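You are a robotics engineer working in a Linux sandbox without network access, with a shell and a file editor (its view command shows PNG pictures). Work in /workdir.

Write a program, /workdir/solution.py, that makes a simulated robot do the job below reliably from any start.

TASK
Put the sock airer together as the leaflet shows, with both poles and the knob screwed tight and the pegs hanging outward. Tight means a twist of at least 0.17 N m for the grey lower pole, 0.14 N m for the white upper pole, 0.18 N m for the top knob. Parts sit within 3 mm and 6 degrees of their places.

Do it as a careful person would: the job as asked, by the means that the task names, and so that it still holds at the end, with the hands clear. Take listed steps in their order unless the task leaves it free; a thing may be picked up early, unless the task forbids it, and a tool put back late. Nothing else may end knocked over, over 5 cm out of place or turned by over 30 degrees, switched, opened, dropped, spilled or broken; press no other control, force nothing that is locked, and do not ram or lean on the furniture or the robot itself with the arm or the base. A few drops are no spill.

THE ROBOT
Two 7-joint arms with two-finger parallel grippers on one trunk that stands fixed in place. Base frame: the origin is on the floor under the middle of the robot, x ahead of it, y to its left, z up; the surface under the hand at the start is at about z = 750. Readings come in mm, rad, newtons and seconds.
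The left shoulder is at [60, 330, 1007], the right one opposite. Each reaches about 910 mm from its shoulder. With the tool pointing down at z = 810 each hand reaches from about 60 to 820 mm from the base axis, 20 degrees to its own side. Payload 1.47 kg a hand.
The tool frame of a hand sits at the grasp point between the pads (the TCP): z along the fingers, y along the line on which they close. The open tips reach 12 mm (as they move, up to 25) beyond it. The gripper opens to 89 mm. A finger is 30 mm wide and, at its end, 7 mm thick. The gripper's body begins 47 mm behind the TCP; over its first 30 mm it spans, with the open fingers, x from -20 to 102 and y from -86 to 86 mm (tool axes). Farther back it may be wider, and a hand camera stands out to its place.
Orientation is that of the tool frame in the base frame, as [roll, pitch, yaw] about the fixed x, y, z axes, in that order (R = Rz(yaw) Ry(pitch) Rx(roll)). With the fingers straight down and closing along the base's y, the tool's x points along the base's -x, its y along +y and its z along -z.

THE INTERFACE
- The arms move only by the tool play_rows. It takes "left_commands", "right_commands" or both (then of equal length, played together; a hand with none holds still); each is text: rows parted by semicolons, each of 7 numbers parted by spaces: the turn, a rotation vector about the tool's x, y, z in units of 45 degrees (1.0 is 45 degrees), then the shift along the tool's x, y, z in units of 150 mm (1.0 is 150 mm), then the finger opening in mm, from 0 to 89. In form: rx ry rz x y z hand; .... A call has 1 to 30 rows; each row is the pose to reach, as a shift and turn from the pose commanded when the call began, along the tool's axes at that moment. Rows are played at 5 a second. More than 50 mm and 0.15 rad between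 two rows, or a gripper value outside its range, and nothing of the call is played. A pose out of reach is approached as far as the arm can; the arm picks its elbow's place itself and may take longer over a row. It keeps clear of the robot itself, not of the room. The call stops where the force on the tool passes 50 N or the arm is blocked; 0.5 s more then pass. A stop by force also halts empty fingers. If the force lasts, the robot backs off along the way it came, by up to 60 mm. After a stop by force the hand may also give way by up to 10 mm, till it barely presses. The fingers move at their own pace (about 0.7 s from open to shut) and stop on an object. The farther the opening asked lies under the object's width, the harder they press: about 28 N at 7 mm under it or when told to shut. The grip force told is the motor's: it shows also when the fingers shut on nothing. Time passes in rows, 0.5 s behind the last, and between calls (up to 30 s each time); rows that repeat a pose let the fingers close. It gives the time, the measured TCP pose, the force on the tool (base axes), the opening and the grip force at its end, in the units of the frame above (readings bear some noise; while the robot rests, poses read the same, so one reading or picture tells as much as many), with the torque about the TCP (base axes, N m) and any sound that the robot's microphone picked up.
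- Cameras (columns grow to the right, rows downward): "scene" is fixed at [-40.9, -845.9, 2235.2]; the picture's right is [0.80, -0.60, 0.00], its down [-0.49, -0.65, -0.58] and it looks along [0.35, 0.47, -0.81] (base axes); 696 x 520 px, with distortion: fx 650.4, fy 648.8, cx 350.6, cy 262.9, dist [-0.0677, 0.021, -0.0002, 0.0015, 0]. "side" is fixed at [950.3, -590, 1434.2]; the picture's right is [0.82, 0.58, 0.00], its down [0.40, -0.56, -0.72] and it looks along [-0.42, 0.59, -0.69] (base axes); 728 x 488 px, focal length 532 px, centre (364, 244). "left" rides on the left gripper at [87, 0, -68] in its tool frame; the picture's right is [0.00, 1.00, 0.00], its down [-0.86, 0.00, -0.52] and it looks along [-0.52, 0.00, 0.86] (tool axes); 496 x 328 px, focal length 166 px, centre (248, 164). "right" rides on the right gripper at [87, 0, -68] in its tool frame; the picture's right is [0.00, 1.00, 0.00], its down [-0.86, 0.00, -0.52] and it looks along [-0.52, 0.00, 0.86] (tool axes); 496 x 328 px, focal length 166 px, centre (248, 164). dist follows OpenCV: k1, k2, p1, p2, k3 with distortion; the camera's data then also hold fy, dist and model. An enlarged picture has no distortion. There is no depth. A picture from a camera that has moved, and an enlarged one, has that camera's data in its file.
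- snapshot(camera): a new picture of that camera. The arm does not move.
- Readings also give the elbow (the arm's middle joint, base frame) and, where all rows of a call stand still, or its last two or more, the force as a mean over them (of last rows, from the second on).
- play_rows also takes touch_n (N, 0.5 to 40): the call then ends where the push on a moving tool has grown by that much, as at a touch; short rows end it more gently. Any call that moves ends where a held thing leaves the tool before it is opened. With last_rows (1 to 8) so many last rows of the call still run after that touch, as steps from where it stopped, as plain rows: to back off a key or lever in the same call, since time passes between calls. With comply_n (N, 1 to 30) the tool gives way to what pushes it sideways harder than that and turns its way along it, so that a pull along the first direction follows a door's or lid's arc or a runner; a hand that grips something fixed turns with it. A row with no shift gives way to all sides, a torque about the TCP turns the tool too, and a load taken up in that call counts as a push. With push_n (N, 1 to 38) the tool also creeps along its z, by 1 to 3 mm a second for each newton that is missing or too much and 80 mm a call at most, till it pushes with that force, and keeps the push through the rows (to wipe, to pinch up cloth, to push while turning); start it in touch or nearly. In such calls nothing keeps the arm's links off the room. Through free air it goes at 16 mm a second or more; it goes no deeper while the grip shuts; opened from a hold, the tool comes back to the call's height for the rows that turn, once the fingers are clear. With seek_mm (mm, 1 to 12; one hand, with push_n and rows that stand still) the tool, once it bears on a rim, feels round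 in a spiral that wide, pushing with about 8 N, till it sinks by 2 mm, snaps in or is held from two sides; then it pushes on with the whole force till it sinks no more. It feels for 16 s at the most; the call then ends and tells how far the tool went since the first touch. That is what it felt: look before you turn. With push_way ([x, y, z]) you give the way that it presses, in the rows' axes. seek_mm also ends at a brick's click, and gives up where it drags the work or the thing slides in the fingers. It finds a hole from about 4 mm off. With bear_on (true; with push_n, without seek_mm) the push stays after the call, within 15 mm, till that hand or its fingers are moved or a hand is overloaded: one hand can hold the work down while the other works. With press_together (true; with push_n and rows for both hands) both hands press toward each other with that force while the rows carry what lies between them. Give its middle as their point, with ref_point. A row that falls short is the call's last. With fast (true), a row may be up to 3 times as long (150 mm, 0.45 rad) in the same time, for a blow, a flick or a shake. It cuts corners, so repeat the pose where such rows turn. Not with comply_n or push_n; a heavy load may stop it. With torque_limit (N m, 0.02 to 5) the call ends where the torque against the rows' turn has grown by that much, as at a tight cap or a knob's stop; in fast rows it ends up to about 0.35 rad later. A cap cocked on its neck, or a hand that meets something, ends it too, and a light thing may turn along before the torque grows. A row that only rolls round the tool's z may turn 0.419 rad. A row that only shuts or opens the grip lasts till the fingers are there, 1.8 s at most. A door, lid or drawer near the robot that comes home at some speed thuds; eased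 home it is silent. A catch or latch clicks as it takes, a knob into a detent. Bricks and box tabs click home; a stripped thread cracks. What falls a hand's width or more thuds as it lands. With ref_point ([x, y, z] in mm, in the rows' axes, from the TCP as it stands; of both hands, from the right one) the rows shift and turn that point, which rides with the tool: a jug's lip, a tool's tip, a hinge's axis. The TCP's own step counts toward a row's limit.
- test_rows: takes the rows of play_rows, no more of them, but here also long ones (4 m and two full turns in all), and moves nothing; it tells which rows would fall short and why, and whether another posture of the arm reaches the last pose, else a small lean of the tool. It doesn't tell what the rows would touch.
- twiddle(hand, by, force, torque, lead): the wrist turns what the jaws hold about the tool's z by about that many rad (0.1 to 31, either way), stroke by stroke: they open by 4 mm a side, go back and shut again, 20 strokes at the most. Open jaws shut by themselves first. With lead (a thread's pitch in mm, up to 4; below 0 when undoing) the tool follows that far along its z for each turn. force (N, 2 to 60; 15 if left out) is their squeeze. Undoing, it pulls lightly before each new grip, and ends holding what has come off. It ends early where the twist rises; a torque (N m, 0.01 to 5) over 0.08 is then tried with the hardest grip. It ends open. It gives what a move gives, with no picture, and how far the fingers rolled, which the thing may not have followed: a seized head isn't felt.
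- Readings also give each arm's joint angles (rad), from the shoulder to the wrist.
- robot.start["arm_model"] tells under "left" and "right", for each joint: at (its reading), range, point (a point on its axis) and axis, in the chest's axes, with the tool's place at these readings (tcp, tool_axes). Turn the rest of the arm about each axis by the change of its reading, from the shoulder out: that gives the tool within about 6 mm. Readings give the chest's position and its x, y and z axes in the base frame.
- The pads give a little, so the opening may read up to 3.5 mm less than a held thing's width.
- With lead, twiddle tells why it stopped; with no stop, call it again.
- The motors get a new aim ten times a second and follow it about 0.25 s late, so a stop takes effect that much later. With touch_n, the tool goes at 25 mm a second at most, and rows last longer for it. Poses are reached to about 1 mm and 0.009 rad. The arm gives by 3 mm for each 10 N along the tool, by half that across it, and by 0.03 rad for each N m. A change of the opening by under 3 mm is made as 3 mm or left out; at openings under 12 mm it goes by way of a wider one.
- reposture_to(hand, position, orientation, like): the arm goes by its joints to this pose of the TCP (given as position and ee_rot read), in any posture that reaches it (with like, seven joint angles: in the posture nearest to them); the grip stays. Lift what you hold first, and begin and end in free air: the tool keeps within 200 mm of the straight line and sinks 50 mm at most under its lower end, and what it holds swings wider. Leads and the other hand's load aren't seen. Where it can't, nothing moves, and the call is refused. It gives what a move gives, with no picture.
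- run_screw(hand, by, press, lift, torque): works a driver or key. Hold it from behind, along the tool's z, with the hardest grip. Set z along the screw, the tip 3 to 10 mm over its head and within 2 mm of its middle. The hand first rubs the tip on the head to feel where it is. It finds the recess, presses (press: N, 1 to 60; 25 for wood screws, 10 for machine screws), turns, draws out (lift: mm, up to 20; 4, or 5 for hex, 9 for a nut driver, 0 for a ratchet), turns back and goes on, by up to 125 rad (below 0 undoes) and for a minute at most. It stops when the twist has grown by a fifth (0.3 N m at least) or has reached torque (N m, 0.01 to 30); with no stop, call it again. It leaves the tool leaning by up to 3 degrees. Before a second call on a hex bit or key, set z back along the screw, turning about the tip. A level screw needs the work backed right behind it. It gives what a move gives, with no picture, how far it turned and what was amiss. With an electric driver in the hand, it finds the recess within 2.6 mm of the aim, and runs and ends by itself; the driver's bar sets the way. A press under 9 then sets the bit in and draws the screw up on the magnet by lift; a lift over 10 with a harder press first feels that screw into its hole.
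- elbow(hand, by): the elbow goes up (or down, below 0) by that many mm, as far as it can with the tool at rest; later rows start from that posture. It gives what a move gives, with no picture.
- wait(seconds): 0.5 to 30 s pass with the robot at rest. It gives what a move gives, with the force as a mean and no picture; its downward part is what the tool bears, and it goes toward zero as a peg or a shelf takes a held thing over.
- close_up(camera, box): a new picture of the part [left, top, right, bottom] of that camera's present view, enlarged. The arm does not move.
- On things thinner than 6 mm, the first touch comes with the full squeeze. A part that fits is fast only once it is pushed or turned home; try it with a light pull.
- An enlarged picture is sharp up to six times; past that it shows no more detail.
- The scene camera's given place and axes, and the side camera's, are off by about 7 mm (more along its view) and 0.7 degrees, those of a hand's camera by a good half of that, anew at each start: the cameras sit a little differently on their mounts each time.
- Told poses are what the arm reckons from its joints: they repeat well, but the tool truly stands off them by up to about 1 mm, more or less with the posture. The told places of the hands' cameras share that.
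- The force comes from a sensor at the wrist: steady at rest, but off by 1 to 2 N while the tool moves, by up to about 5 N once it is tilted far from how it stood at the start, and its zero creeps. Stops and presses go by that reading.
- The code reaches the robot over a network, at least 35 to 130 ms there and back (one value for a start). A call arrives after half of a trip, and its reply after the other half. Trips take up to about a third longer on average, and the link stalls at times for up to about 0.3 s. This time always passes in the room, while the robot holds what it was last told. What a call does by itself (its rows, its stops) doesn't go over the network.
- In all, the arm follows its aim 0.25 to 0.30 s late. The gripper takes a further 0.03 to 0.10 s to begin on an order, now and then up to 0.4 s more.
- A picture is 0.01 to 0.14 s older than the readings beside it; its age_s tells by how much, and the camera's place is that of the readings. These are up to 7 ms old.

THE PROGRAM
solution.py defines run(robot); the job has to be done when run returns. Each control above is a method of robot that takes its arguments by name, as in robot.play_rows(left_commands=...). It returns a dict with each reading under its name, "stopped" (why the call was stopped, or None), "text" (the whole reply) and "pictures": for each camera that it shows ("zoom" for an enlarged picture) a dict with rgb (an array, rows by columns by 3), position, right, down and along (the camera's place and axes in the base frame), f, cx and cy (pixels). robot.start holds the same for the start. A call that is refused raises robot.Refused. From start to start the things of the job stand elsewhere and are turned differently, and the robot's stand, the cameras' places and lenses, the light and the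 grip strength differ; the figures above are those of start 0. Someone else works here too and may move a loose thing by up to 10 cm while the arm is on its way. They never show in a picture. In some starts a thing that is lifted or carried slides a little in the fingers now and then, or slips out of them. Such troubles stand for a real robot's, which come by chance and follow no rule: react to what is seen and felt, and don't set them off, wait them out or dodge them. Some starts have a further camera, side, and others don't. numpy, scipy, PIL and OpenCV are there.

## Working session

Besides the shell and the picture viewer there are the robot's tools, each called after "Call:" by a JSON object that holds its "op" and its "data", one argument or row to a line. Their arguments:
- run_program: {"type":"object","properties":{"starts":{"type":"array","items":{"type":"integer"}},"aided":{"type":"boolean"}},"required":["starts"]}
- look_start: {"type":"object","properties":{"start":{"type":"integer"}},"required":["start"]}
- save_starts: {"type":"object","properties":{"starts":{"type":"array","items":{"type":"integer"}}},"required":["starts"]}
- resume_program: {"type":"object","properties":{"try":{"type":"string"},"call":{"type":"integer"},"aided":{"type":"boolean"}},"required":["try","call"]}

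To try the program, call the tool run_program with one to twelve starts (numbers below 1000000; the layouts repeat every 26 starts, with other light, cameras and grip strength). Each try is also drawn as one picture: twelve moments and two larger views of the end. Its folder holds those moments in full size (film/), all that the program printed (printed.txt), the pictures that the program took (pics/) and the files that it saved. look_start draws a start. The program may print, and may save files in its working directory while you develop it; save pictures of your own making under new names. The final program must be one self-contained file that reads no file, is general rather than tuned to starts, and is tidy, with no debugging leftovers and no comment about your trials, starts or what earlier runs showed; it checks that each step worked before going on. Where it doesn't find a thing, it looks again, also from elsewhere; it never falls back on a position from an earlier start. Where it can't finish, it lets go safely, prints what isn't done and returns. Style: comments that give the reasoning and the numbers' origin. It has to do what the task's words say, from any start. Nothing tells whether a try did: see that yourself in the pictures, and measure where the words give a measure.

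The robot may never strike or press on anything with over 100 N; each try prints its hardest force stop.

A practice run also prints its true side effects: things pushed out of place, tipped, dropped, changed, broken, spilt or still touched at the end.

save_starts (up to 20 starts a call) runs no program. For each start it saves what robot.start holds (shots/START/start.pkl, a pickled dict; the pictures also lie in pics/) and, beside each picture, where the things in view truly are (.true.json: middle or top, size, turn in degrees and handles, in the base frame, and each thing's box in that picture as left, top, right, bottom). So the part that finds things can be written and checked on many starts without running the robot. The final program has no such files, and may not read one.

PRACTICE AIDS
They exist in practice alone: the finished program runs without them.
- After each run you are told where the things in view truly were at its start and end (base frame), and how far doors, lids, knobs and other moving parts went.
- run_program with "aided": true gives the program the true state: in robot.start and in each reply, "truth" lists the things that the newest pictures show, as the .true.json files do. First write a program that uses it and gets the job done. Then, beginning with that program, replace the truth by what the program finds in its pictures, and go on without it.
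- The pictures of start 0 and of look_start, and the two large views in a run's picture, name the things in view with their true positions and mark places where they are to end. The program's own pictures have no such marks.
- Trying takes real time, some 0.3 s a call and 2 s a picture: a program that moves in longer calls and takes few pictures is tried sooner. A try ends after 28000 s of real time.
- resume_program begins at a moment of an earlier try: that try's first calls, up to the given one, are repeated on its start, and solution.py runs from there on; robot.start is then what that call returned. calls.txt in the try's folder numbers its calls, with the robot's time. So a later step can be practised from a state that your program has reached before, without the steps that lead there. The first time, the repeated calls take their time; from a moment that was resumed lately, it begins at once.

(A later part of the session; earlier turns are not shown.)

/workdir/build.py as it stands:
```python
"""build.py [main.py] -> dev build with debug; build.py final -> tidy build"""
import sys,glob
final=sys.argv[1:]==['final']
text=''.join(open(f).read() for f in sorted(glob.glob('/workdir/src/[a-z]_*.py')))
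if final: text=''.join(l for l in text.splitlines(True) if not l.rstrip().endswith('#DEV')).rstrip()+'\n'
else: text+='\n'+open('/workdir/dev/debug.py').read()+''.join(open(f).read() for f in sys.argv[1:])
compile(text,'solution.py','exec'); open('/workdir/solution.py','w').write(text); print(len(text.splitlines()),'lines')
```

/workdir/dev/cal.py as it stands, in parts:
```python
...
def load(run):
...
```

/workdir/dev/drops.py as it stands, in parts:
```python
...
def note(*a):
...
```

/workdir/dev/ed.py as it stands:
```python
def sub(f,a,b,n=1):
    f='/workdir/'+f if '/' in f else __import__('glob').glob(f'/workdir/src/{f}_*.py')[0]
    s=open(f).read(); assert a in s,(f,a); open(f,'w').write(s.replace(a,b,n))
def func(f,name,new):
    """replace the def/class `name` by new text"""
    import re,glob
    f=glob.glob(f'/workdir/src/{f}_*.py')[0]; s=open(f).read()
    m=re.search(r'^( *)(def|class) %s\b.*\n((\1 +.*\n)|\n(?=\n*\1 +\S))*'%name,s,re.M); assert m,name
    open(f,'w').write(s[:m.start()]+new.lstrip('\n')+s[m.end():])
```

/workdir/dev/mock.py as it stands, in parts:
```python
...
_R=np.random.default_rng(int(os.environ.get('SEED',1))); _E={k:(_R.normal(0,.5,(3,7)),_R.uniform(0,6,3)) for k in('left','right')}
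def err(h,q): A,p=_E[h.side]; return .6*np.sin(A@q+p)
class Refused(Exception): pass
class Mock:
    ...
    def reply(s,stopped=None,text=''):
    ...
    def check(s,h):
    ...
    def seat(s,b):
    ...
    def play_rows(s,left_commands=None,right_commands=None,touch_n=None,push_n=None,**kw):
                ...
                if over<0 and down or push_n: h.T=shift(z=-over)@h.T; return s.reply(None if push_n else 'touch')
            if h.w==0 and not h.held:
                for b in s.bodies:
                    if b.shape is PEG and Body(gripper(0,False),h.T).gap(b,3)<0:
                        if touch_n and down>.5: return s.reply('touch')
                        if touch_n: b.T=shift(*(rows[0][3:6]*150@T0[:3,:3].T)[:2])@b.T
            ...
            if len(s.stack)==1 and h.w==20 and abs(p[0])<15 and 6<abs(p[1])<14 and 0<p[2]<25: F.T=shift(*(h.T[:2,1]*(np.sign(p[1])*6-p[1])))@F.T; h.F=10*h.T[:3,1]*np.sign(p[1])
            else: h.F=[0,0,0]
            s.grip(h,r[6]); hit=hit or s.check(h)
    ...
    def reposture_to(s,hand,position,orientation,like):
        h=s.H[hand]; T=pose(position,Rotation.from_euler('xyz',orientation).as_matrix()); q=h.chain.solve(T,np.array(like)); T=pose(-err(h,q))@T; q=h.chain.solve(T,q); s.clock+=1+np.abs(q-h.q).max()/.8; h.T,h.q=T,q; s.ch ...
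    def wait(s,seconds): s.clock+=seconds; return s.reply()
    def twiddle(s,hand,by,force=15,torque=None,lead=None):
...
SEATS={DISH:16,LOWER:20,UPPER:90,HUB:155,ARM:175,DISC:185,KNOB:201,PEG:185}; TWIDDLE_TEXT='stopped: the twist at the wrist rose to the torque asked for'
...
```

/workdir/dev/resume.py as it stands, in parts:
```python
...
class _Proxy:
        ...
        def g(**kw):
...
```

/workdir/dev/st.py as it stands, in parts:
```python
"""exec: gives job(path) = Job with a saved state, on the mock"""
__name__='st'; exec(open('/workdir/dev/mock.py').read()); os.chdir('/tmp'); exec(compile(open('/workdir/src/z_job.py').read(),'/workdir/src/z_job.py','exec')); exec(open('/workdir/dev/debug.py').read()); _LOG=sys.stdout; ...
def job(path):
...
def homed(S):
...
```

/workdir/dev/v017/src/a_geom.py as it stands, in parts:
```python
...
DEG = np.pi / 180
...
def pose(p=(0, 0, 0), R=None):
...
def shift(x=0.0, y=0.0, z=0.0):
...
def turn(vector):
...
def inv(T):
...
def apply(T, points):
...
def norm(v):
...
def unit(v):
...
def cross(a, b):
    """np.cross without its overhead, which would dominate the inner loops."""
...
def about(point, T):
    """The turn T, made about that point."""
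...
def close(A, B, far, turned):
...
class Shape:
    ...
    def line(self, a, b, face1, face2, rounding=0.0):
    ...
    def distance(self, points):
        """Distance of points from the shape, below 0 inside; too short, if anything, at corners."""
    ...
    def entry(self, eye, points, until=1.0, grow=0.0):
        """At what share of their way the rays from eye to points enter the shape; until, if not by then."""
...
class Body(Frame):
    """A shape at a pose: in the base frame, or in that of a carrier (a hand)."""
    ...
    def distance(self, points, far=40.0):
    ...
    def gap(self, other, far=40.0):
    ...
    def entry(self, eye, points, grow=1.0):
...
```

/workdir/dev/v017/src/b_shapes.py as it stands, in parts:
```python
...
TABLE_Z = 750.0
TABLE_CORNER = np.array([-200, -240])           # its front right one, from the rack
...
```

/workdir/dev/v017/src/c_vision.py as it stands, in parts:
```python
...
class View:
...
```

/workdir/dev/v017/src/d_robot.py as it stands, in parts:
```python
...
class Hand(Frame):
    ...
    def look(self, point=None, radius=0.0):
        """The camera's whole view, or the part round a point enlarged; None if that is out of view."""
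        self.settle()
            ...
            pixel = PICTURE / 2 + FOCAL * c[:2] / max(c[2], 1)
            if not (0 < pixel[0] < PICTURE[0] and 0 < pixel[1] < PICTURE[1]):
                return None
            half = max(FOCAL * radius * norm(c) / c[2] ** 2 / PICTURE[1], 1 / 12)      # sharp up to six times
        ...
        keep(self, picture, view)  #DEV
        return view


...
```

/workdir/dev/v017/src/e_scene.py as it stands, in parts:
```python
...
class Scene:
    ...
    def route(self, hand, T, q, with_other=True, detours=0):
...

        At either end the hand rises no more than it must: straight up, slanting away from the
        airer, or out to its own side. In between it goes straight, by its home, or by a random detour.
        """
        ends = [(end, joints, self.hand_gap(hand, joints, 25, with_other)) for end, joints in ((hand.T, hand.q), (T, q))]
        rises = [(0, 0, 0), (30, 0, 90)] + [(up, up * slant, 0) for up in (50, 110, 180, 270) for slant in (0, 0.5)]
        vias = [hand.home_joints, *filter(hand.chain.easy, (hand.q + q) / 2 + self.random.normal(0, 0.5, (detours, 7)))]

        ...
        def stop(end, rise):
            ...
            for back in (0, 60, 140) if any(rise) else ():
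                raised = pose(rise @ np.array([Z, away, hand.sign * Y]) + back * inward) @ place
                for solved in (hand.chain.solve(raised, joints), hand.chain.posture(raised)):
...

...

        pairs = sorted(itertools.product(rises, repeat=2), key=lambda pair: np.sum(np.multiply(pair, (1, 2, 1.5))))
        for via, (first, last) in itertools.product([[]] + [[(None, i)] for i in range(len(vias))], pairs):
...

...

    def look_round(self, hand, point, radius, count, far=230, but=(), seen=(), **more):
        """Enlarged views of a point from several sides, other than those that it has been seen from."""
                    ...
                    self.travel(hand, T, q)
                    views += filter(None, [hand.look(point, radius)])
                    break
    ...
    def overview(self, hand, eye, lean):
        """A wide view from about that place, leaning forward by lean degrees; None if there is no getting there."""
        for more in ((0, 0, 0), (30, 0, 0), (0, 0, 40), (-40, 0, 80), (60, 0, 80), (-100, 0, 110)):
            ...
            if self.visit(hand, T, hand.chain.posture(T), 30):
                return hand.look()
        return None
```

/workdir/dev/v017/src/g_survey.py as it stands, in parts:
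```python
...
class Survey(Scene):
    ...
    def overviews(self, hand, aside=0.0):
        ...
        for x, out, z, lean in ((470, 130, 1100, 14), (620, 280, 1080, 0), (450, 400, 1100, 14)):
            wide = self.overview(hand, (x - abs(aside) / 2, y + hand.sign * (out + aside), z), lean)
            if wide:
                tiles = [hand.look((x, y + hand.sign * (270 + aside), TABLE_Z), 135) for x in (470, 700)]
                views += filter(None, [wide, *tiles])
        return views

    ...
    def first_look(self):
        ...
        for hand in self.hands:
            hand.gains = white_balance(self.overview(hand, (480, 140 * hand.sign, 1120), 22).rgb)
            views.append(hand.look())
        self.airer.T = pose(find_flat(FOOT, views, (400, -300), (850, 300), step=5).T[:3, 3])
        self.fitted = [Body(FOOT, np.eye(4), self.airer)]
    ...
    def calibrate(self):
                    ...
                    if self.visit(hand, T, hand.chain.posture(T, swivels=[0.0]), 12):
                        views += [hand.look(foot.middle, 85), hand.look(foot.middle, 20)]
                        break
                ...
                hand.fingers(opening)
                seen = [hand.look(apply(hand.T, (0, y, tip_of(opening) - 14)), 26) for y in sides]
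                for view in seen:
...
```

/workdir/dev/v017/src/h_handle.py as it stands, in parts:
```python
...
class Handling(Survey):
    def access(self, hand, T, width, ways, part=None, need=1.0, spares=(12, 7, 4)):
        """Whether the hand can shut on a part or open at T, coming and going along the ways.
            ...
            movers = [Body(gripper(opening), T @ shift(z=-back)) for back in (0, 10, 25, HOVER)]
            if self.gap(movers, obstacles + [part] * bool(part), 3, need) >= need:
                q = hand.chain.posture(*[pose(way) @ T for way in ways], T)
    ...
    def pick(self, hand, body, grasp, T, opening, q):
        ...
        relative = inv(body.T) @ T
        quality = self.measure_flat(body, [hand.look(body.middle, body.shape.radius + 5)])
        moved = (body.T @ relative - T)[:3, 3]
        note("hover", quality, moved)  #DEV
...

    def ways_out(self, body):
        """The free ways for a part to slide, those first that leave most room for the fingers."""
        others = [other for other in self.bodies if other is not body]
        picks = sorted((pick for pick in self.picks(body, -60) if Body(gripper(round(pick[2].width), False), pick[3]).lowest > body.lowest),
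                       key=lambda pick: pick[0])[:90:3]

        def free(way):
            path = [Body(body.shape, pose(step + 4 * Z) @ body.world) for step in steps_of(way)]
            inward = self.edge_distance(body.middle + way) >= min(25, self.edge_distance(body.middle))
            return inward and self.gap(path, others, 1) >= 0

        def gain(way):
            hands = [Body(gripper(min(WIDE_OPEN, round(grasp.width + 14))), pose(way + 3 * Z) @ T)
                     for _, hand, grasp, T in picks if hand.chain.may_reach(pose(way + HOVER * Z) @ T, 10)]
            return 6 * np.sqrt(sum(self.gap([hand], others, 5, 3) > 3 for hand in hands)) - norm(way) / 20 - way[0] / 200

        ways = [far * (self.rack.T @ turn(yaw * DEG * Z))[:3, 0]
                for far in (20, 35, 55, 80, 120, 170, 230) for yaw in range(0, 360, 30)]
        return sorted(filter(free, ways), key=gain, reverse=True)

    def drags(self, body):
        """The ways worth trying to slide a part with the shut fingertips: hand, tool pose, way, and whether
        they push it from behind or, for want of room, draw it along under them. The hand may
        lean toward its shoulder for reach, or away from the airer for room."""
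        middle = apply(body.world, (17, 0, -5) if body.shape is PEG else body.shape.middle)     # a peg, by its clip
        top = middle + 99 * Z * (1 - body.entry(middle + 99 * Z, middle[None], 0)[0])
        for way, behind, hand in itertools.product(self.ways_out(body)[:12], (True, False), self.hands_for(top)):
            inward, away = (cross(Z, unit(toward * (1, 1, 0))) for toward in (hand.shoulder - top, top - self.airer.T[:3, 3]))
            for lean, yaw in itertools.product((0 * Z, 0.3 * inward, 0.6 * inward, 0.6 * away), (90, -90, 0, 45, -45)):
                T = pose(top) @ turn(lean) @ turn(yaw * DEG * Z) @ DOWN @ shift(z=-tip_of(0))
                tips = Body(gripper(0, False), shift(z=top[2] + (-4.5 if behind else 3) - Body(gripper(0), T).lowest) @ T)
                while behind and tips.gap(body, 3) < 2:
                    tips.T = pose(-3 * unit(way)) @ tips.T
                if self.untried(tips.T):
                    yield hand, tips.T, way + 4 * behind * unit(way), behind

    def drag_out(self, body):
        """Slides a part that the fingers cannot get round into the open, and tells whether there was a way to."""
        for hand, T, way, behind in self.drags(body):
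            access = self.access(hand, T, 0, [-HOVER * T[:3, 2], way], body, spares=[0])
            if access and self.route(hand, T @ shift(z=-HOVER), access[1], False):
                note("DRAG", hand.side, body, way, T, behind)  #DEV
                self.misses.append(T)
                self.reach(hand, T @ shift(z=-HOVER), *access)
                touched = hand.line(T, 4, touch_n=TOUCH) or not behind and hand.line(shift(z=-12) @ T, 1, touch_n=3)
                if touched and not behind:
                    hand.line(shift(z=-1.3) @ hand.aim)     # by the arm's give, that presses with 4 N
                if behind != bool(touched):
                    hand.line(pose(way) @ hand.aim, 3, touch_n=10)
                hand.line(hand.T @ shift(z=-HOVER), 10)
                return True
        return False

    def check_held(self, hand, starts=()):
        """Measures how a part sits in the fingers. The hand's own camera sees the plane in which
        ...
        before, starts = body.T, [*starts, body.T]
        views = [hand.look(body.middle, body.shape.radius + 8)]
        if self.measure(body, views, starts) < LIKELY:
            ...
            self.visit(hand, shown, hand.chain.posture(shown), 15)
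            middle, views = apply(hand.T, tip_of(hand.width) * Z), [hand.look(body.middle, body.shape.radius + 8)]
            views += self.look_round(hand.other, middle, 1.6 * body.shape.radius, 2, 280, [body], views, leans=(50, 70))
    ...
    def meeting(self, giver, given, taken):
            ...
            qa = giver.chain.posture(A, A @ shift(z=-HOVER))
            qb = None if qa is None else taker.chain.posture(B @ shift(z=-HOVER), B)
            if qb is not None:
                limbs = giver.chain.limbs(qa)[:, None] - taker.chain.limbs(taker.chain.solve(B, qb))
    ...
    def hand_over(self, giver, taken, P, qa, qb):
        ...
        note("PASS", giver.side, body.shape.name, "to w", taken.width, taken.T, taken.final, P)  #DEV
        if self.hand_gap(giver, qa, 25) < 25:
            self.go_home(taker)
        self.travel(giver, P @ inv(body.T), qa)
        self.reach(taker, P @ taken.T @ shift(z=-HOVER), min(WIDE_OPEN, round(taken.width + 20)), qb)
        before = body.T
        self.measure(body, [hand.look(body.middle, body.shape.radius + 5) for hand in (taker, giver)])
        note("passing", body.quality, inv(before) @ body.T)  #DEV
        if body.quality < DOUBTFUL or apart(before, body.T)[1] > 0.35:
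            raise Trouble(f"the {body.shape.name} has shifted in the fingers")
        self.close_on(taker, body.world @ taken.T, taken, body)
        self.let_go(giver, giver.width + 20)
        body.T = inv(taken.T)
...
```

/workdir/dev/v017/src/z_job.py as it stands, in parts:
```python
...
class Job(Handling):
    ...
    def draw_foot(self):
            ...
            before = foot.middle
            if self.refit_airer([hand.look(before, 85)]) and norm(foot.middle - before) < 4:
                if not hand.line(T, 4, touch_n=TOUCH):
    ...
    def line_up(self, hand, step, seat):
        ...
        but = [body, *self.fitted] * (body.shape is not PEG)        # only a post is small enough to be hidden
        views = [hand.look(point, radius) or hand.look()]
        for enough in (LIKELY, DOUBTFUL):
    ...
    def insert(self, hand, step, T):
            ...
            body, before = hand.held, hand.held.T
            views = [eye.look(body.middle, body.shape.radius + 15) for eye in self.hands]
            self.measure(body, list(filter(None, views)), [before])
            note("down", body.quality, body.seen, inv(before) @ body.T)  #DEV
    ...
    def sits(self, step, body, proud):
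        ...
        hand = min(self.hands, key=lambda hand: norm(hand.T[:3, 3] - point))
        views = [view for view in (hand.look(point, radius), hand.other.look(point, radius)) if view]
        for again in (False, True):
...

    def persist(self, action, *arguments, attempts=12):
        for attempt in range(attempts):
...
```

```bash
cd /workdir; cat > /tmp/e14.py <<'EOF'
exec(open('/workdir/dev/ed.py').read())
sub('d','''"""The camera's whole view, or the part round a point enlarged; None if that is out of view."""''','''"""A list with the camera's whole view, or with the part round a point enlarged; empty if that is out of view."""''')
sub('d','''PICTURE[1]):
                return None''','''PICTURE[1]):
                return []''')
sub('d','        return view\n','        return [view]\n')
sub('e','views += filter(None, [hand.look(point, radius)])','views += hand.look(point, radius)')
sub('e','; None if there is no getting there."""','; none if there is no getting there."""')
sub('e','''                return hand.look()
        return None''','''                return hand.look()
        return []''')
sub('g','''            wide = self.overview(hand, (x - abs(aside) / 2, y + hand.sign * (out + aside), z), lean)
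            if wide:
                tiles = [hand.look((x, y + hand.sign * (270 + aside), TABLE_Z), 135) for x in (470, 700)]
                views += filter(None, [wide, *tiles])
''','''            if wide := self.overview(hand, (x - abs(aside) / 2, y + hand.sign * (out + aside), z), lean):
                views += sum((hand.look((x, y + hand.sign * (270 + aside), TABLE_Z), 135) for x in (470, 700)), wide)
''')
sub('g','''            hand.gains = white_balance(self.overview(hand, (480, 140 * hand.sign, 1120), 22).rgb)
            views.append(hand.look())
''','''            if not (wide := self.overview(hand, (480, 140 * hand.sign, 1120), 22)):
                raise Trouble(f"the {hand.side} hand does not get over the table")
            hand.gains = hand.gains * white_balance(wide[0].rgb)
            views += hand.look()
''')
sub('g','views += [hand.look(foot.middle, 85), hand.look(foot.middle, 20)]','views += hand.look(foot.middle, 85) + hand.look(foot.middle, 20)')
sub('g','seen = [hand.look(apply(hand.T, (0, y, tip_of(opening) - 14)), 26) for y in sides]','seen = [view for y in sides for view in hand.look(apply(hand.T, (0, y, tip_of(opening) - 14)), 26)]')
sub('h','[hand.look(body.middle, body.shape.radius + 5)])\n        moved','hand.look(body.middle, body.shape.radius + 5))\n        moved')
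sub('h','views = [hand.look(body.middle, body.shape.radius + 8)]','views = hand.look(body.middle, body.shape.radius + 8)')
sub('h','* Z), [hand.look(body.middle, body.shape.radius + 8)]','* Z), hand.look(body.middle, body.shape.radius + 8)')
sub('h','''        if self.hand_gap(giver, qa, 25) < 25:
            self.go_home(taker)
        self.travel(giver, P @ inv(body.T), qa)
        self.reach(taker, P @ taken.T @ shift(z=-HOVER), min(WIDE_OPEN, round(taken.width + 20)), qb)
        before = body.T
        self.measure(body, [hand.look(body.middle, body.shape.radius + 5) for hand in (taker, giver)])
''','''        if self.hand_gap(giver, qa, 25) < 25:
            self.go_home(taker)
        A, B, before = P @ inv(body.T), P @ taken.T @ shift(z=-HOVER), body.T
        self.travel(giver, A, qa)
        self.reach(taker, B, min(WIDE_OPEN, round(taken.width + 20)), qb)
        self.travel(giver, A, qa)       # it may have had to make way
        if not close(taker.T, B, 10, 0.1):
            self.misses.append(B)
            raise Trouble("the hands are in each other's way")
        self.measure(body, self.glance(body.middle, body.shape.radius + 5))
''')
sub('h','''            qb = None if qa is None else taker.chain.posture(B @ shift(z=-HOVER), B)
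            if qb is not None:''','''            qb = None if qa is None else taker.chain.posture(B @ shift(z=-HOVER), B)
            if qb is not None and self.untried(B @ shift(z=-HOVER)):''')
sub('e','''    def look_round(''','''    def glance(self, point, radius):
        """Enlarged views of a point from where the hands are."""
        return [view for hand in self.hands for view in hand.look(point, radius)]

    def look_round(''')
sub('z','self.refit_airer([hand.look(before, 85)])','self.refit_airer(hand.look(before, 85))')
sub('z','views = [hand.look(point, radius) or hand.look()]','views = hand.look(point, radius) or hand.look()')
sub('z','''            views = [eye.look(body.middle, body.shape.radius + 15) for eye in self.hands]
            self.measure(body, list(filter(None, views)), [before])''','''            self.measure(body, self.glance(body.middle, body.shape.radius + 15), [before])''')
sub('z','views = [view for view in (hand.look(point, radius), hand.other.look(point, radius)) if view]','views = self.glance(point, radius)')
# backing off along the fingers as a further way out
sub('e','''straight up, slanting away from the
        airer, or out to its own side. In''','''straight up, slanting away from the airer,
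        out to its own side, or backward. In''')
sub('e','''        rises = [(0, 0, 0), (30, 0, 90)] + [(up, up * slant, 0) for up in (50, 110, 180, 270) for slant in (0, 0.5)]''',
'''        rises = [(0, 0, 0, 0), (30, 0, 90, 0), (0, 0, 0, 100)]
        rises += [(up, up * slant, 0, 0) for up in (50, 110, 180, 270) for slant in (0, 0.5)]''')
sub('e','np.array([Z, away, hand.sign * Y])','np.array([Z, away, hand.sign * Y, -place[:3, 2]])')
sub('e','(1, 2, 1.5)','(1, 2, 1.5, 3)')
func('h','ways_out','''    def ways_out(self, body):
        """The free ways for a part to slide that give the fingers more room, the best first."""
        others = [other for other in self.bodies if other is not body]
        picks = [pick for pick in sorted(self.picks(body, -120), key=lambda pick: pick[0])
                 if Body(gripper(round(pick[2].width), False), pick[3]).lowest > body.lowest][:160:4]

        def free(way):
            path = [Body(body.shape, pose(step + 4 * Z) @ body.world) for step in steps_of(way)]
            inward = self.edge_distance(body.middle + way) >= min(25, self.edge_distance(body.middle))
            return inward and self.gap(path, others, 1) >= 0

        def gain(way):
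            hands = [Body(gripper(min(WIDE_OPEN, round(grasp.width + 14))), pose(way + 3 * Z) @ T)
                     for _, hand, grasp, T in picks if hand.chain.may_reach(pose(way + HOVER * Z) @ T, 10)]
            return 6 * np.sqrt(sum(self.gap([hand], others, 5, 3) > 3 for hand in hands)) - norm(way) / 20

        ways = [far * (self.rack.T @ turn(yaw * DEG * Z))[:3, 0]
                for far in (20, 35, 55, 80, 120, 170, 230) for yaw in range(0, 360, 30)]
        gains = [(gain(way), way) for way in filter(free, ways)]
        return [way for gain, way in sorted(gains, key=lambda pair: -pair[0]) if gain > -2]
''')
func('h','drags','''    def drags(self, body):
        """The ways worth trying to slide a part with the shut fingertips: hand, tool pose, way, and whether
        they push it from behind or, for want of room, draw it along under them. Pushed at an end, it at
        least swings out. The hand may lean toward its shoulder for reach, or another way for room."""
        middle = np.array((17, 0, -9) if body.shape is PEG else body.shape.middle)      # a peg, by its clip
        size, ways = body.shape.high - body.shape.low, self.ways_out(body)
        for behind, share in ((True, 0), (True, 0.4), (True, -0.4), (False, 0)):
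            point = apply(body.world, middle + share * size * (size == size.max()))
            top = point + 99 * Z * max(0, 1 - body.entry(point + 99 * Z, point[None], 0)[0])
            for way, hand in itertools.product([way for way in ways if not share or norm(way) < 40][:20], self.hands_for(top)):
                inward, away, along = (cross(Z, unit(toward * (1, 1, 0)))
                                       for toward in (hand.shoulder - top, top - self.airer.T[:3, 3], way))
                leans = (0 * Z, 0.3 * inward, 0.6 * inward, 0.6 * away, 0.3 * along, 0.3 * (along + inward))
                for lean, yaw in itertools.product(leans, (90, -90, 0, 45, -45)):
                    T = pose(top) @ turn(lean) @ turn(yaw * DEG * Z) @ DOWN @ shift(z=-tip_of(0))
                    if hand.chain.may_reach(T):
                        tips = Body(gripper(0, False), shift(z=top[2] - (4.5 if behind else 1) - Body(gripper(0), T).lowest) @ T)
                        while behind and tips.gap(body, 3) < 2:
                            tips.T = pose(-3 * unit(way)) @ tips.T
                        if self.untried(tips.T):
                            yield hand, tips.T, way + 4 * behind * unit(way), behind
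''')
func('h','drag_out','''    def drag_out(self, body):
        """Slides a part that the fingers cannot get round into the open, and tells whether there was a way to."""
        for hand, T, way, behind in self.drags(body):
            access = self.access(hand, T, 0, [-HOVER * T[:3, 2], way], body, spares=[0], touching=not behind)
            if access and self.route(hand, T @ shift(z=-HOVER), access[1], False):
                note("DRAG", hand.side, body, way, T, behind)  #DEV
                self.misses.append(T)
                self.reach(hand, T @ shift(z=-HOVER), *access)
                stopped = hand.line(T @ shift(z=0 if behind else -4), 4, touch_n=TOUCH)
                unloaded = hand.force[2]
                while not (behind or stopped) and hand.force[2] < unloaded + 4:     # till the tips press with 4 N
                    stopped = hand.line(shift(z=-1) @ hand.aim) or hand.T[2, 3] < T[2, 3] - 4
                if not stopped:
                    hand.line(pose(way) @ hand.aim, 3, touch_n=10)
                hand.line(hand.T @ shift(z=-HOVER), 10)
                return True
        return False
''')
sub('h','spares=(12, 7, 4)):','spares=(12, 7, 4), touching=False):')
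sub('h','obstacles + [part] * bool(part)','obstacles + [part] * bool(part and not touching)')
sub('z','attempts=12','attempts=16')

s=open('/workdir/dev/mock.py').read()
s=s.replace("            for b in s.bodies:\n                p=apply(inv(h.T)@b.world,dense","            for b in [b for b in s.bodies if b.shape in SEATS or b.shape is FOOT]:\n                p=apply(inv(h.T)@b.world,dense")
s=s.replace("""if b.shape is PEG and Body(gripper(0,False),h.T).gap(b,3)<0:
""","""if b.shape in SEATS and Body(gripper(0,False),h.T).gap(b,3)<0.3:
                        press=5
""").replace("            if h.w==0 and not h.held:","            press=0\n            if h.w==0 and not h.held:").replace("else: h.F=[0,0,0]","else: h.F=[0,0,press]")
s=s.replace("h.T,h.q=T,q; s.check(h); return s.reply()","h.T,h.q=T,q; s.check(h); return s.reply(s.chaos(h) if CH else None)")
s=s.replace("    def wait(s,","""    def land(s,b,p,spread,L):
        for i in range(3000):
            T=L[_R.integers(len(L))]; c=Body(b.shape,T); T=shift(*p+_R.uniform(-1,1,2)*(spread+i/10)-c.middle[:2],750.1-c.lowest)@T; O=[o for o in s.bodies if o is not b]+[Body(gripper(round(g.w)),g.T) for g in s.H.values()]
            rack=[o for o in O if o.shape is RACK][0]
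            for z in (0,8,19,28):
                c=Body(b.shape,shift(z=z)@T); under=np.array([[*c.middle[:2],749+z]])
                if min(c.middle[:2]-rack.T[:2,3]-TABLE_CORNER)>20 and min(Body(b.shape,shift(z=1)@c.T).gap(o,3) for o in O)>0.1 and (not z or min(o.distance(under)[0] for o in O)<(0 if z<25 else 25*(b.shape is ARM))): b.carrier=None; b.T=c.T; return
    def chaos(s,h):
        b=h.held; u=_R.random()
        if b and b.carrier is h and u<.05*CH:
            L=[turn(y*Z)@turn(k*86*DEG*X) for y in range(7) for k in(1,-1)] if b.shape is PEG else [T for T in lies_of(b.shape,True) if abs(T[2,2])<.5] if b.shape in(ARM,LOWER,UPPER) or b.shape is KNOB and _R.random()<.5 else [turn(_R.random()*Z)@turn(np.pi*X*(b.shape is not DISH and _R.random()<.3))]
            s.land(b,b.middle[:2],40,L); h.held=None; h.w=0; print('CHAOS drop',s.n,b.shape.name,b.middle.round(),b.T[2,2].round(1)); return 'the held thing left the tool'
        if b and b.carrier is h and u>1-.05*CH:
            b.T=about(tip_of(h.w)*Z-8*Z,turn(_R.normal(0,.07)*Y))@shift(_R.normal(0,1),0,abs(_R.normal(0,1)))@b.T; print('CHAOS slide',s.n,b.shape.name)
        near=[o for o in s.bodies if o.shape in SEATS and o.carrier is None and o.middle[2]<810 and not s.seat(o)[1] and 90<norm(o.middle-h.T[:3,3])<220]
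        if not b and near and s.n>200 and u<.02*CH:
            o=min(near,key=lambda o:norm(o.middle-h.T[:3,3])); s.land(o,o.middle[:2],70,[o.T]); print('CHAOS move',s.n,o.shape.name,o.middle.round())
    def wait(s,""")
s=s.replace("class Refused(","CH=float(os.environ.get('CH',0))\nclass Refused(")
open('/workdir/dev/mock.py','w').write(s)
EOF
python /tmp/e14.py; grep -n "\.look(" src/* | cut -c1-170; grep -n "def fit" -A62 src/c_vision.py; grep -n "class View" -A16 src/c_vision.py; cat dev/tools.py | cut -c1-200 | head -12
```

```text
src/e_scene.py:170:        return [view for hand in self.hands for view in hand.look(point, radius)]
src/e_scene.py:179:                    views += hand.look(point, radius)
src/e_scene.py:188:                return hand.look()
src/g_survey.py:88:                views += sum((hand.look((x, y + hand.sign * (270 + aside), TABLE_Z), 135) for x in (470, 700)), wide)
src/g_survey.py:111:            views += hand.look()
src/g_survey.py:127:                        views += hand.look(foot.middle, 85) + hand.look(foot.middle, 20)
src/g_survey.py:132:                seen = [view for y in sides for view in hand.look(apply(hand.T, (0, y, tip_of(opening) - 14)), 26)]
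src/h_handle.py:77:        quality = self.measure_flat(body, hand.look(body.middle, body.shape.radius + 5))
src/h_handle.py:163:        views = hand.look(body.middle, body.shape.radius + 8)
src/h_handle.py:167:            middle, views = apply(hand.T, tip_of(hand.width) * Z), hand.look(body.middle, body.shape.radius + 8)
src/z_job.py:85:            if self.refit_airer(hand.look(before, 85)) and norm(foot.middle - before) < 4:
src/z_job.py:211:        views = hand.look(point, radius) or hand.look()
153:def fit(bodies, views, free, reaches=(6, 4, 2.5, 1.5, 1, 0.7), others=()):
154-    """Adjusts frames by least squares till the bodies' edges lie on those in the views.
155-
156-    free maps each frame to how far off it may be: (rad, mm), or six values for its own axes.
157-    Each body's quality becomes the share of its visible edges that were found in their place;
158-    that share of them all is given back. Stations may disagree by 2 mm, so unless some of them
159-    are free, all are let drift in the last rounds.
160-    """
161-    stations = {view.station: view.station.T for view in views}
162-    adrift = stations if len(stations) > 1 and not stations.keys() & free else {}
163-    free = free | dict.fromkeys(adrift, STATION_SLACK)
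164-    slots = {frame: slice(6 * i, 6 * i + 6) for i, frame in enumerate(free)}
165-    began = {frame: inv(frame.T) for frame in free}
166-    prior = np.concatenate([np.repeat(s, 6 // len(s)) for s in free.values()] + [[]]) ** -2.0
167-    for reach in (*reaches, None):
168-        drift = np.concatenate([np.r_[turn_of(began[f] @ f.T), (began[f] @ f.T)[:3, 3]] for f in free] + [[]])
169-        A, b = np.diag(prior), -prior * drift
170-        for body in bodies:
171-            hits, seen = 0.0, 0.0
172-            for view in views:
173-                found = find_edges(body, view, reach or 0.7, {*bodies, *others})
174-                if found is None:
175-                    continue
176-                points, lever, off, weight, outer = found
177-                per_mm = norm(lever)
178-                hits += np.sum(np.where(outer, 1, 0.4) * (weight > 0.05) * (np.abs(off) < 0.8 + 0.3 * per_mm))
179-                seen += np.sum(np.where(outer, 1, 0.4))
180-                if reach is None:
181-                    continue
182-                # Neighbouring points share their errors, so each counts as good to 0.4 mm only.
183-                weight = weight / (1 + np.square(off / (0.3 + 0.3 * reach * per_mm))) ** 2
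184-                weight /= np.square(0.4 * per_mm) + 0.5
185-                J = np.zeros((len(off), len(b)))
186-                for frame, W, sign in ((body, body.world, 1), (view.station, view.station.T, -1),
187-                                       (view.mount, view.camera, -1),
188-                                       (body.carrier, body.carrier and body.carrier.T, 1)):
189-                    if frame in slots and (reach < 2 or frame not in adrift):
190-                        R = W[:3, :3]
191-                        J[:, slots[frame]] += sign * np.hstack([cross(points - W[:3, 3], lever) @ R, lever @ R])
192-                A += J.T @ (J * weight[:, None])
193-                b += J.T @ (weight * off)
194-            body.quality, body.seen = hits / (seen + 5), seen
195-        if reach is not None and free:
196-            step = np.linalg.solve(A, b)
197-            for frame, slot in slots.items():
198-                frame.T = frame.T @ pose(step[slot][3:]) @ turn(step[slot][:3])
199-    for station, told in adrift.items():
200-        station.T = told
201-    return sum(body.quality * body.seen for body in bodies) / (sum(body.seen for body in bodies) + 1e-6)
202-
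203-
204-def contrast(shape, T, views, others, step=2.0, shifts=np.zeros((1, 1, 3))):
205-    """The share of a shape's silhouette across which its tint falls, at T and each of the shifts. For
206-    a part, a fall on one side only is the edge of something larger, and wood inside is no part."""
207-    total, count = np.zeros((2, len(shifts)))
208-    for view in views:
209-        points, _, outs, outer, shown = shape.outline(apply(inv(T), view.eye))
210-        some = np.flatnonzero(outer & shown)
211-        some = some[np.linspace(0, len(some) - 1, 36).astype(int)]
212-        inner, beyond = (view.project(shifts + apply(T, points[some] + k * step * outs[some])) for k in (-1, 1))
213-        tint, clear = view.tint(shape.tint), view.clear(tuple(others))
214-        valid = sample(clear, beyond) * sample(clear, inner) * view.inside(beyond)
215-        fall = ramp(sample(tint, inner) - sample(tint, beyond), 0.02, 0.2) * valid
24:class View:
25-    """A picture, with the pose of the hand (station) and of the camera on that hand (mount)."""
26-
27-    def __init__(self, picture, station, mount, gains=1.0, own=()):
28-        self.rgb, self.gains = picture["rgb"], np.float32(gains)
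29-        self.f, self.centre = picture["f"], np.array([picture["cx"], picture["cy"]]) - 0.5
30-        self.size = np.array(self.rgb.shape[1::-1])
31-        self.station, self.mount, self.own = station, mount, list(own)
32-        self.smooth = cv2.GaussianBlur(self.rgb.astype(np.float32), (0, 0), 0.9) * self.gains
33-        self.tint = functools.cache(lambda tint: tint_of(self.smooth, tint).astype(np.float32))
34-        self.clear = functools.cache(lambda others: 1 - self.cover([*self.own, *others], 1))
35-
36-    @property
37-    def camera(self):
38-        return self.station.T @ self.mount.T
39-
40-    @property
import os; os.environ["OPENBLAS_NUM_THREADS"]="1"
import sys,glob,pickle,time,os,json
sys.path.insert(0,'/workdir')
import mont
for _f in sorted(glob.glob('/workdir/src/[a-y]_*.py')): exec(compile(open(_f).read(),_f,'exec'))
np.set_printoptions(precision=2,suppress=True,linewidth=170)
NOM=pose((86.6,0,-67.5),np.array([[0,1,0],[-.8555,0,-.5178],[-.5178,0,.8555]]).T)
NOM[:3,:3]=Rotation.from_matrix(NOM[:3,:3]).as_matrix()
def told(pic): return pose(pic['position'],Rotation.from_matrix(np.column_stack([pic['right'],pic['down'],pic['along']])).as_matrix())
def draw(view,bodies,others=(),k=1,crop=False,gamma=.8):
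    im=(255*(view.rgb/255)**gamma).astype('uint8')
    im=cv2.resize(im,None,fx=k,fy=k,interpolation=cv2.INTER_CUBIC); allp=[]
```

```bash
cd /workdir; python build.py dev/resume.py; python - <<'EOF'
import pickle,glob,os
for f in sorted(glob.glob('/workdir/runs/01[47]_start*/state_survey.pkl')):
    n=int(f.split('start')[1].split('/')[0])%26; d=pickle.load(open(f,'rb'))
    out=f'/workdir/dev/layouts/{n}.pkl'
    if not os.path.exists(out):
        print(f,n,len(d['loose']))
        if len(d['loose'])==18: pickle.dump([(k,T) for k,T,q in d['fix']+d['loose']]+[(k,d['airer']@T) for k,T,q in d['fitted']],open(out,'wb'))
EOF
cat > /tmp/t.py <<'EOF'
exec(open('/workdir/dev/st.py').read())
S=homed(job('017_start46/state_peg1.pkl')); b=[b for b in S.loose if b.shape is PEG][0]; t=time.time()
print([w[:2].round() for w in S.ways_out(b)][:30],time.time()-t); n=0; last=None
for hand,T,way,behind in S.drags(b):
    if S.access(hand, T, 0, [-HOVER * T[:3, 2], way], b, spares=[0], touching=not behind) and (tuple(way),behind)!=last:
        last=tuple(way),behind; print(apply(T,tip_of(0)*Z).round(),T[:3,2].round(1),way.round(),behind,'%.0f'%(time.time()-t))
EOF
(timeout 400 python dev/mock.py 12 > /tmp/m12.txt 2>&1) & python /tmp/t.py 2>&1 | sed 's/array//g' | cut -c1-600 | head -40; wait; tail -5 /tmp/m12.txt;  grep -h "TROUBLE\|DRAG\|SET DOWN" /tmp/mock_12/log.txt | cut -c1-160
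```

```text
2275 lines
/workdir/runs/014_start106/state_survey.pkl 2 17
/workdir/runs/014_start111/state_survey.pkl 7 18
/workdir/runs/014_start113/state_survey.pkl 9 12
/workdir/runs/017_start139/state_survey.pkl 9 18
/workdir/runs/017_start25/state_survey.pkl 25 18
/workdir/runs/017_start38/state_survey.pkl 12 18
[([-104.,  -60.]), ([-69., -40.]), ([-28., -48.]), ([-18., -30.]), ([ -0., -55.]), ([-48., -27.]), ([ 27., -48.]), ([-30., -17.]), ([ -0., -35.]), ([ 69., -40.]), ([55., -0.]), ([-55.,   0.]), ([-10., -17.]), ([35., -0.]), ([ 17., -30.]), ([ 30., -18.]), ([ 48., -28.]), ([-17., -10.]), ([ -0., -20.]), ([80., -0.]), ([-80.,   0.]), ([-120.,    0.]), ([-170.,    0.]), ([20., -0.]), ([-20.,   0.]), ([ 10., -17.]), ([ 17., -10.]), ([-35.,   0.])] 0.9682834148406982
[ 853. -414.  768.] [ 0.3 -0.  -1. ] [-59.   0.   0.] True 2
[ 844. -410.  775.] [ 0.3 -0.  -1. ] [-34. -19.   0.] True 2
[ 798. -418.  772.] [ 0.3 -0.  -1. ] [39. -0. -0.] True 2
[ 844. -410.  775.] [ 0.3 -0.  -1. ] [-21. -12.   0.] True 3
[ 798. -418.  772.] [ 0.3 -0.  -1. ] [24. -0. -0.] True 3
[ 852. -418.  772.] [ 0.3 -0.  -1. ] [-24.   0.   0.] True 3
[ 852. -418.  772.] [ 0.3 -0.  -1. ] [-39.   0.   0.] True 3
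[ 808. -414.  773.] [ 0.3  0.1 -1. ] [-104.  -60.    0.] False 4
[ 808. -414.  773.] [ 0.3  0.1 -1. ] [-69. -40.   0.] False 4
[ 808. -414.  775.] [ 0.4  0.2 -0.9] [-28. -48.   0.] False 4
[ 808. -414.  775.] [ 0.4  0.2 -0.9] [-18. -30.   0.] False 4
[ 808. -414.  775.] [ 0.3  0.3 -0.9] [ -0. -55.  -0.] False 4
[ 808. -414.  773.] [ 0.3  0.1 -1. ] [-48. -27.   0.] False 4
[ 808. -414.  773.] [ 0.3  0.1 -1. ] [-30. -17.   0.] False 4
[ 808. -414.  775.] [ 0.3  0.3 -0.9] [ -0. -35.  -0.] False 4
[ 808. -414.  771.] [ 0.3 -0.  -1. ] [-55.   0.   0.] False 4
[ 808. -414.  775.] [ 0.4  0.2 -0.9] [-10. -17.   0.] False 5
[ 808. -414.  773.] [ 0.3  0.1 -1. ] [-17. -10.   0.] False 5
[ 808. -414.  775.] [ 0.3  0.3 -0.9] [ -0. -20.  -0.] False 5
Not done: the hands are in each other's way. Still to fit: 1 x grey pole, 1 x white pole, 1 x hub, 6 x arm, 1 x lock disc, 1 x knob, 6 x peg. The threads have not had their last check.
mock 12 done: clock 621 calls 428 cpu 91
[231 301 82 p64] TROUBLE the hands are in each other's way
[244 321 83 p65] TROUBLE the hands are in each other's way
[254 340 83 p66] TROUBLE the hands are in each other's way
[264 357 84 p67] TROUBLE the hands are in each other's way
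[277 376 84 p68] TROUBLE the hands are in each other's way
[286 391 84 p69] TROUBLE the hands are in each other's way
[297 409 85 p70] TROUBLE the hands are in each other's way
[311 431 85 p71] TROUBLE the hands are in each other's way
[325 454 86 p72] TROUBLE the hands are in each other's way
[343 481 87 p73] TROUBLE the hands are in each other's way
[356 502 88 p74] TROUBLE the hands are in each other's way
[369 522 88 p75] TROUBLE the hands are in each other's way
[383 545 88 p76] TROUBLE the hands are in each other's way
[392 561 89 p77] TROUBLE the hands are in each other's way
[403 578 89 p78] TROUBLE the hands are in each other's way
[418 600 90 p79] TROUBLE the hands are in each other's way
[418 600 91 p79] SET DOWN left grey pole T([476.01 474.18 787.4 ] [ 127.3 -127.3    0. ])
```

```bash
cd /workdir; W=200 N=24 ./rng 12 218 246 all; cat > /tmp/t.py <<'EOF'
exec(open('/workdir/dev/st.py').read())
S=homed(job('/tmp/mock_12/state_grey1.pkl')); step=STEPS[1]; _LOG=open('/dev/null','w')
S.take(step,S.planner(step)); g=S.left; t=S.right
taken,P,qa,qb=S.planner(step)(g,Grasp(inv(g.held.T),g.width),1)
A,B=P@inv(g.held.T),P@taken.T@shift(z=-HOVER)
S.travel(g,A,qa); t.fingers(44)
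print(A[:3].round(2),B[:3].round(2),qa,qb,sep='\n')
for back in (0,20,50,100,150):
    q=t.chain.solve(B@shift(z=-back),qb); print(back,q,t.chain.easy(q),S.hand_gap(t,q,25),S.limb_gap(t,q))
print(S.route(t,B,qb))
EOF
python /tmp/t.py
```

```text
218 p63 . l play [710.4 206.6 782.4] e [0. 0. -0.] F [0. 0. 0.] M [0. 0. 0.] w 23.50 0
219 p63 . l play {'touch_n': 12} [710.4 206.6 797.4] e [0. 0. -0.] F [0. 0. 0.] M [0. 0. 0.] w 23.50 0
220 p63 . l play [710.4 206.6 827.4] e [0. 0. -0.] F [0. 0. 0.] M [0. 0. 0.] w 23.50 0
221 p63 . l wait {'seconds': 0.5} [710.4 206.6 827.4] e [0. 0. -0.] F [0. 0. 0.] M [0. 0. 0.] w 23.50 0
222 p64 held 0.85 1 T([-0.13 -0.05 0.14] [0. -0.1 0.])
222 p64 PASS left grey pole to w 24 T([0. 0. 67.02] [0. 180. 0.]) True T([471.97 6.74 1030.7] [46.2 -28.4 4.2])
223 p64 . l repo [597. 4. 981.9] e [-0. -0. 0.] F [0. 0. 0.] M [0. 0. 0.] w 23.50 0
224 p64 . l repo [457.4 10.4 1052.4] e [-0. 0. 0.] F [0. 0. 0.] M [0. 0. 0.] w 23.50 0
225 p64 . r play [481.9 -106.2 884.1] e [-0. -0. 0.] F [0. 0. 0.] M [0. 0. 0.] w 44.00 0
226 p64 . r repo [470. -129.8 1021.1] e [-0. 0. 0.] F [0. 0. 0.] M [0. 0. 0.] w 44.00 0
227 p64 . r repo [427.5 -162.6 1126.2] e [-0. -0. 0.] F [0. 0. 0.] M [0. 0. 0.] w 44.00 0
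228 p64 . r repo [427.5 -72.6 1096.2] e [-0. -0. 0.] F [0. 0. 0.] M [0. 0. 0.] w 44.00 0
229 p64 . r repo [450.1 -211.2 1145.3] e [-0. -0. 0.] F [0. 0. 0.] M [0. 0. 0.] w 44.00 0
230 p64 . r repo [350. -440. 1190.] e [0. -0. 0.] F [0. 0. 0.] M [0. 0. 0.] w 44.00 0
231 p64 . r repo [350. -440. 1080.] e [-0. 0. 0.] F [0. 0. 0.] M [0. 0. 0.] w 44.00 0
231 p64 TROUBLE the hands are in each other's way
232 p64 . l play [457.4 10.4 1052.4] e [-0. 0. 0.] F [0. 0. 0.] M [0. 0. 0.] w 23.50 0
233 p64 . l wait {'seconds': 0.5} [457.4 10.4 1052.4] e [-0. 0. 0.] F [0. 0. 0.] M [0. 0. 0.] w 23.50 0
234 p65 held 0.85 1 T([-0.01 0.08 0.05] [0.1 0. 0.])
234 p65 PASS left grey pole to w 24 T([0. 0. 67.02] [0. 180. 0.]) True T([479.99 -0.78 1030.74] [39.2 -37.9 -18.9])
235 p65 . l repo [468.4 8.6 1052.3] e [0. -0. -0.] F [0. 0. 0.] M [0. 0. 0.] w 23.50 0
236 p65 . r play [350. -440. 1080.] e [-0. 0. 0.] F [0. 0. 0.] M [0. 0. 0.] w 44.00 0
237 p65 . r repo [440.6 -278.5 1095.2] e [-0. 0. -0.] F [0. 0. 0.] M [0. 0. 0.] w 44.00 0
238 p65 . r repo [385.9 -68.5 1146.2] e [-0. 0. 0.] F [0. 0. 0.] M [0. 0. 0.] w 44.00 0
[[   0.34    0.91    0.24  456.63]
 [   0.57    0.     -0.82  -78.01]
 [  -0.74    0.42   -0.52 1055.06]]
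[[  -0.83   -0.5     0.24  441.3 ]
 [  -0.1     0.57    0.82 -169.17]
 [  -0.54    0.66   -0.52 1088.22]]
[ 0.72 -0.11  0.    2.22  1.41  0.48  0.91]
[-0.05 -0.49  0.    2.45  1.12  1.18  2.22]
0 [-0.05 -0.49  0.    2.45  1.12  1.18  2.22] True 18.170894622802734 85.0
20 [-0.11 -0.51  0.    2.44  1.09  1.25  2.23] True 25 85.0
50 [-0.21 -0.53  0.    2.41  1.06  1.35  2.23] True 25 85.0
100 [-0.38 -0.53  0.    2.33  1.02  1.54  2.21] True 25 85.0
150 [-0.55 -0.5   0.    2.23  0.98  1.71  2.18] True 25 85.0
[array([-0.36, -0.54,  0.  ,  2.07,  0.  ,  1.61, -0.06]), array([-0.05, -0.49,  0.  ,  2.45,  1.12,  1.18,  2.22])]
```

```bash
cd /workdir; cat > /tmp/e15.py <<'EOF'
exec(open('/workdir/dev/ed.py').read())
sub('h','''        self.travel(giver, A, qa)       # it may have had to make way
        if not close(taker.T, B, 10, 0.1):
''','''        if not (close(giver.T, A, 10, 0.1) or self.follow(giver, self.route(giver, A, qa, detours=80))):    # it has made way
''')
EOF
python /tmp/e15.py; python build.py dev/resume.py; cat > /tmp/t.py <<'EOF'
exec(open('/workdir/dev/st.py').read())
S=homed(job('017_start38/state_grey1.pkl')); step=STEPS[1]; _LOG=open('/dev/null','w')
S.take(step,S.planner(step)); g=S.left; t=S.right
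A=g.chain.forward(np.array(eval(sys.argv[1].replace(' ',','))))[0]; qa=g.chain.posture(A); qb=np.array(eval(sys.argv[2].replace(' ',','))); B=t.chain.forward(qb)[0]
S.travel(g,A,qa); t.fingers(44)
for back in (0,10,20,50,100,150):
    q=t.chain.solve(B@shift(z=-back),qb); print(back,q,t.chain.easy(q),S.hand_gap(t,q,25),S.limb_gap(t,q))
print(S.route(t,B,qb))
EOF
q() { grep "^\[$1 .*repo" runs/017_start38/log.txt | sed -E 's/.* q (\[[^]]*\]).*/\1/; s/ +/ /g; s/\[ /[/; s/ \]/]/'; }
(timeout 400 python dev/mock.py 12 > /tmp/m12.txt 2>&1) & python /tmp/t.py "$(q 226)" "$(q 232)"; (timeout 400 python dev/mock.py 20 > /tmp/m20.txt 2>&1); wait; for n in 12 20; do tail -5 /tmp/m$n.txt;  grep -h "TROUBLE\|DRAG\|SET DOWN" /tmp/mock_$n/log.txt | cut -c1-160; done
```

```text
2274 lines
0 [ 1.5 -1.3 -0.8  2.7 -1.3  0.9 -2.1] True 19.792646408081055 70.92189025878906
The airer is put together.
mock 12 done: clock 1441 calls 1081 cpu 216
The airer is put together.
mock 20 done: clock 1482 calls 1108 cpu 182
[997 1315 173 p211] DRAG right <peg [ 814.  -432.   766.9] tilt90.2 yaw80.1 q0.83> [-84.     0.05  -0.  ] T([ 845.88 -413.79  792.89] [118.  118.   17.8]) True
[1004 1333 173 p211] TROUBLE there is no getting at the pegTraceback (most recent call last):
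  File "/tmp/t.py", line 7, in <module>
    q=t.chain.solve(B@shift(z=-back),qb); print(back,q,t.chain.easy(q),S.hand_gap(t,q,25),S.limb_gap(t,q))
                                                                       ~~~~~~~~~~^^^^^^^^
  File "/workdir/src/e_scene.py", line 62, in hand_gap
    T = hand.chain.forward(q)[0]
        ~~~~~~~~~~~~~~~~~~^^^
  File "/workdir/src/d_robot.py", line 31, in forward
    for i, vector in enumerate(self.axes * (q - self.at)[:, None]):
                                            ~~^~~~~~~~~
TypeError: unsupported operand type(s) for -: 'NoneType' and 'float'
```

```bash
cd /workdir; cat > /tmp/e16.py <<'EOF'
exec(open('/workdir/dev/ed.py').read())
sub('h','''taker.chain.posture(B @ shift(z=-HOVER), B)
''','''taker.chain.posture(B @ shift(z=-HOVER), B, B @ shift(z=-3 * HOVER))
''')
EOF
python /tmp/e16.py; python build.py dev/resume.py
cat > fuzz <<'EOF'
#!/bin/bash
# fuzz SEED CH layouts...: mock runs with random drops, slides and moved parts, two at a time
seed=$1; ch=$2; shift 2
printf '%s\n' "$@" | xargs -P2 -I{} sh -c "SEED=$seed{} CH=$ch timeout 1500 python /workdir/dev/mock.py {} > /tmp/m{}.txt 2>&1"
for n in "$@"; do echo "== $n: $(grep -c 'CHAOS drop' /tmp/m$n.txt) drops, $(grep -c 'CHAOS slide' /tmp/m$n.txt) slides, $(grep -c 'CHAOS move' /tmp/m$n.txt) moves, $(grep -c 'MOCK HIT' /tmp/m$n.txt) hits, $(grep -c TROUBLE /tmp/mock_$n/log.txt) troubles"; grep -v "CHAOS\|MOCK HIT" /tmp/m$n.txt | tail -2 | cut -c1-170; done
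EOF
chmod +x fuzz; ./fuzz 1 1 12 3 5 7 9 13 16 21
```

```text
2274 lines
Still running in the background as job /tmp/bash_jobs.1000/874fa9996aba (pid 10860).
```

```bash
ps aux | grep "dev/mock" | grep -v grep | awk '{print $10,$13,$14}'; for n in 12 3 5 7 9 13 16 21; do echo "== $n $(stat -c %y /tmp/m$n.txt | cut -c12-19)"; tail -2 /tmp/m$n.txt | cut -c1-160; done
```

```text
0:00 -I{} sh
0:00 SEED=19 CH=1
0:00 python /workdir/dev/mock.py
16:57 9 
0:00 SEED=113 CH=1
0:00 python /workdir/dev/mock.py
4:48 13 
== 12 15:18:19
The airer is put together.
mock 12 done: clock 1441 calls 1081 cpu 155
== 3 15:15:41
== 5 15:24:51
Not done: the knob is nowhere to be seen. Still to fit: 1 x knob, 6 x peg. The threads have not had their last check.
mock 5 done: clock 2542 calls 2367 cpu 386
== 7 15:28:14
Not done: the dish is nowhere to be seen. Still to fit: 1 x dish, 1 x grey pole, 1 x white pole, 1 x hub, 6 x arm, 1 x lock disc, 1 x knob, 6 x peg. The threads
mock 7 done: clock 1797 calls 1834 cpu 198
== 9 15:28:15
== 13 15:40:41
== 16 
== 21 stat: cannot statx '/tmp/m16.txt': No such file or directory
tail: cannot open '/tmp/m16.txt' for reading: No such file or directory
stat: cannot statx '/tmp/m21.txt': No such file or directory
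tail: cannot open '/tmp/m21.txt' for reading: No such file or directory
```

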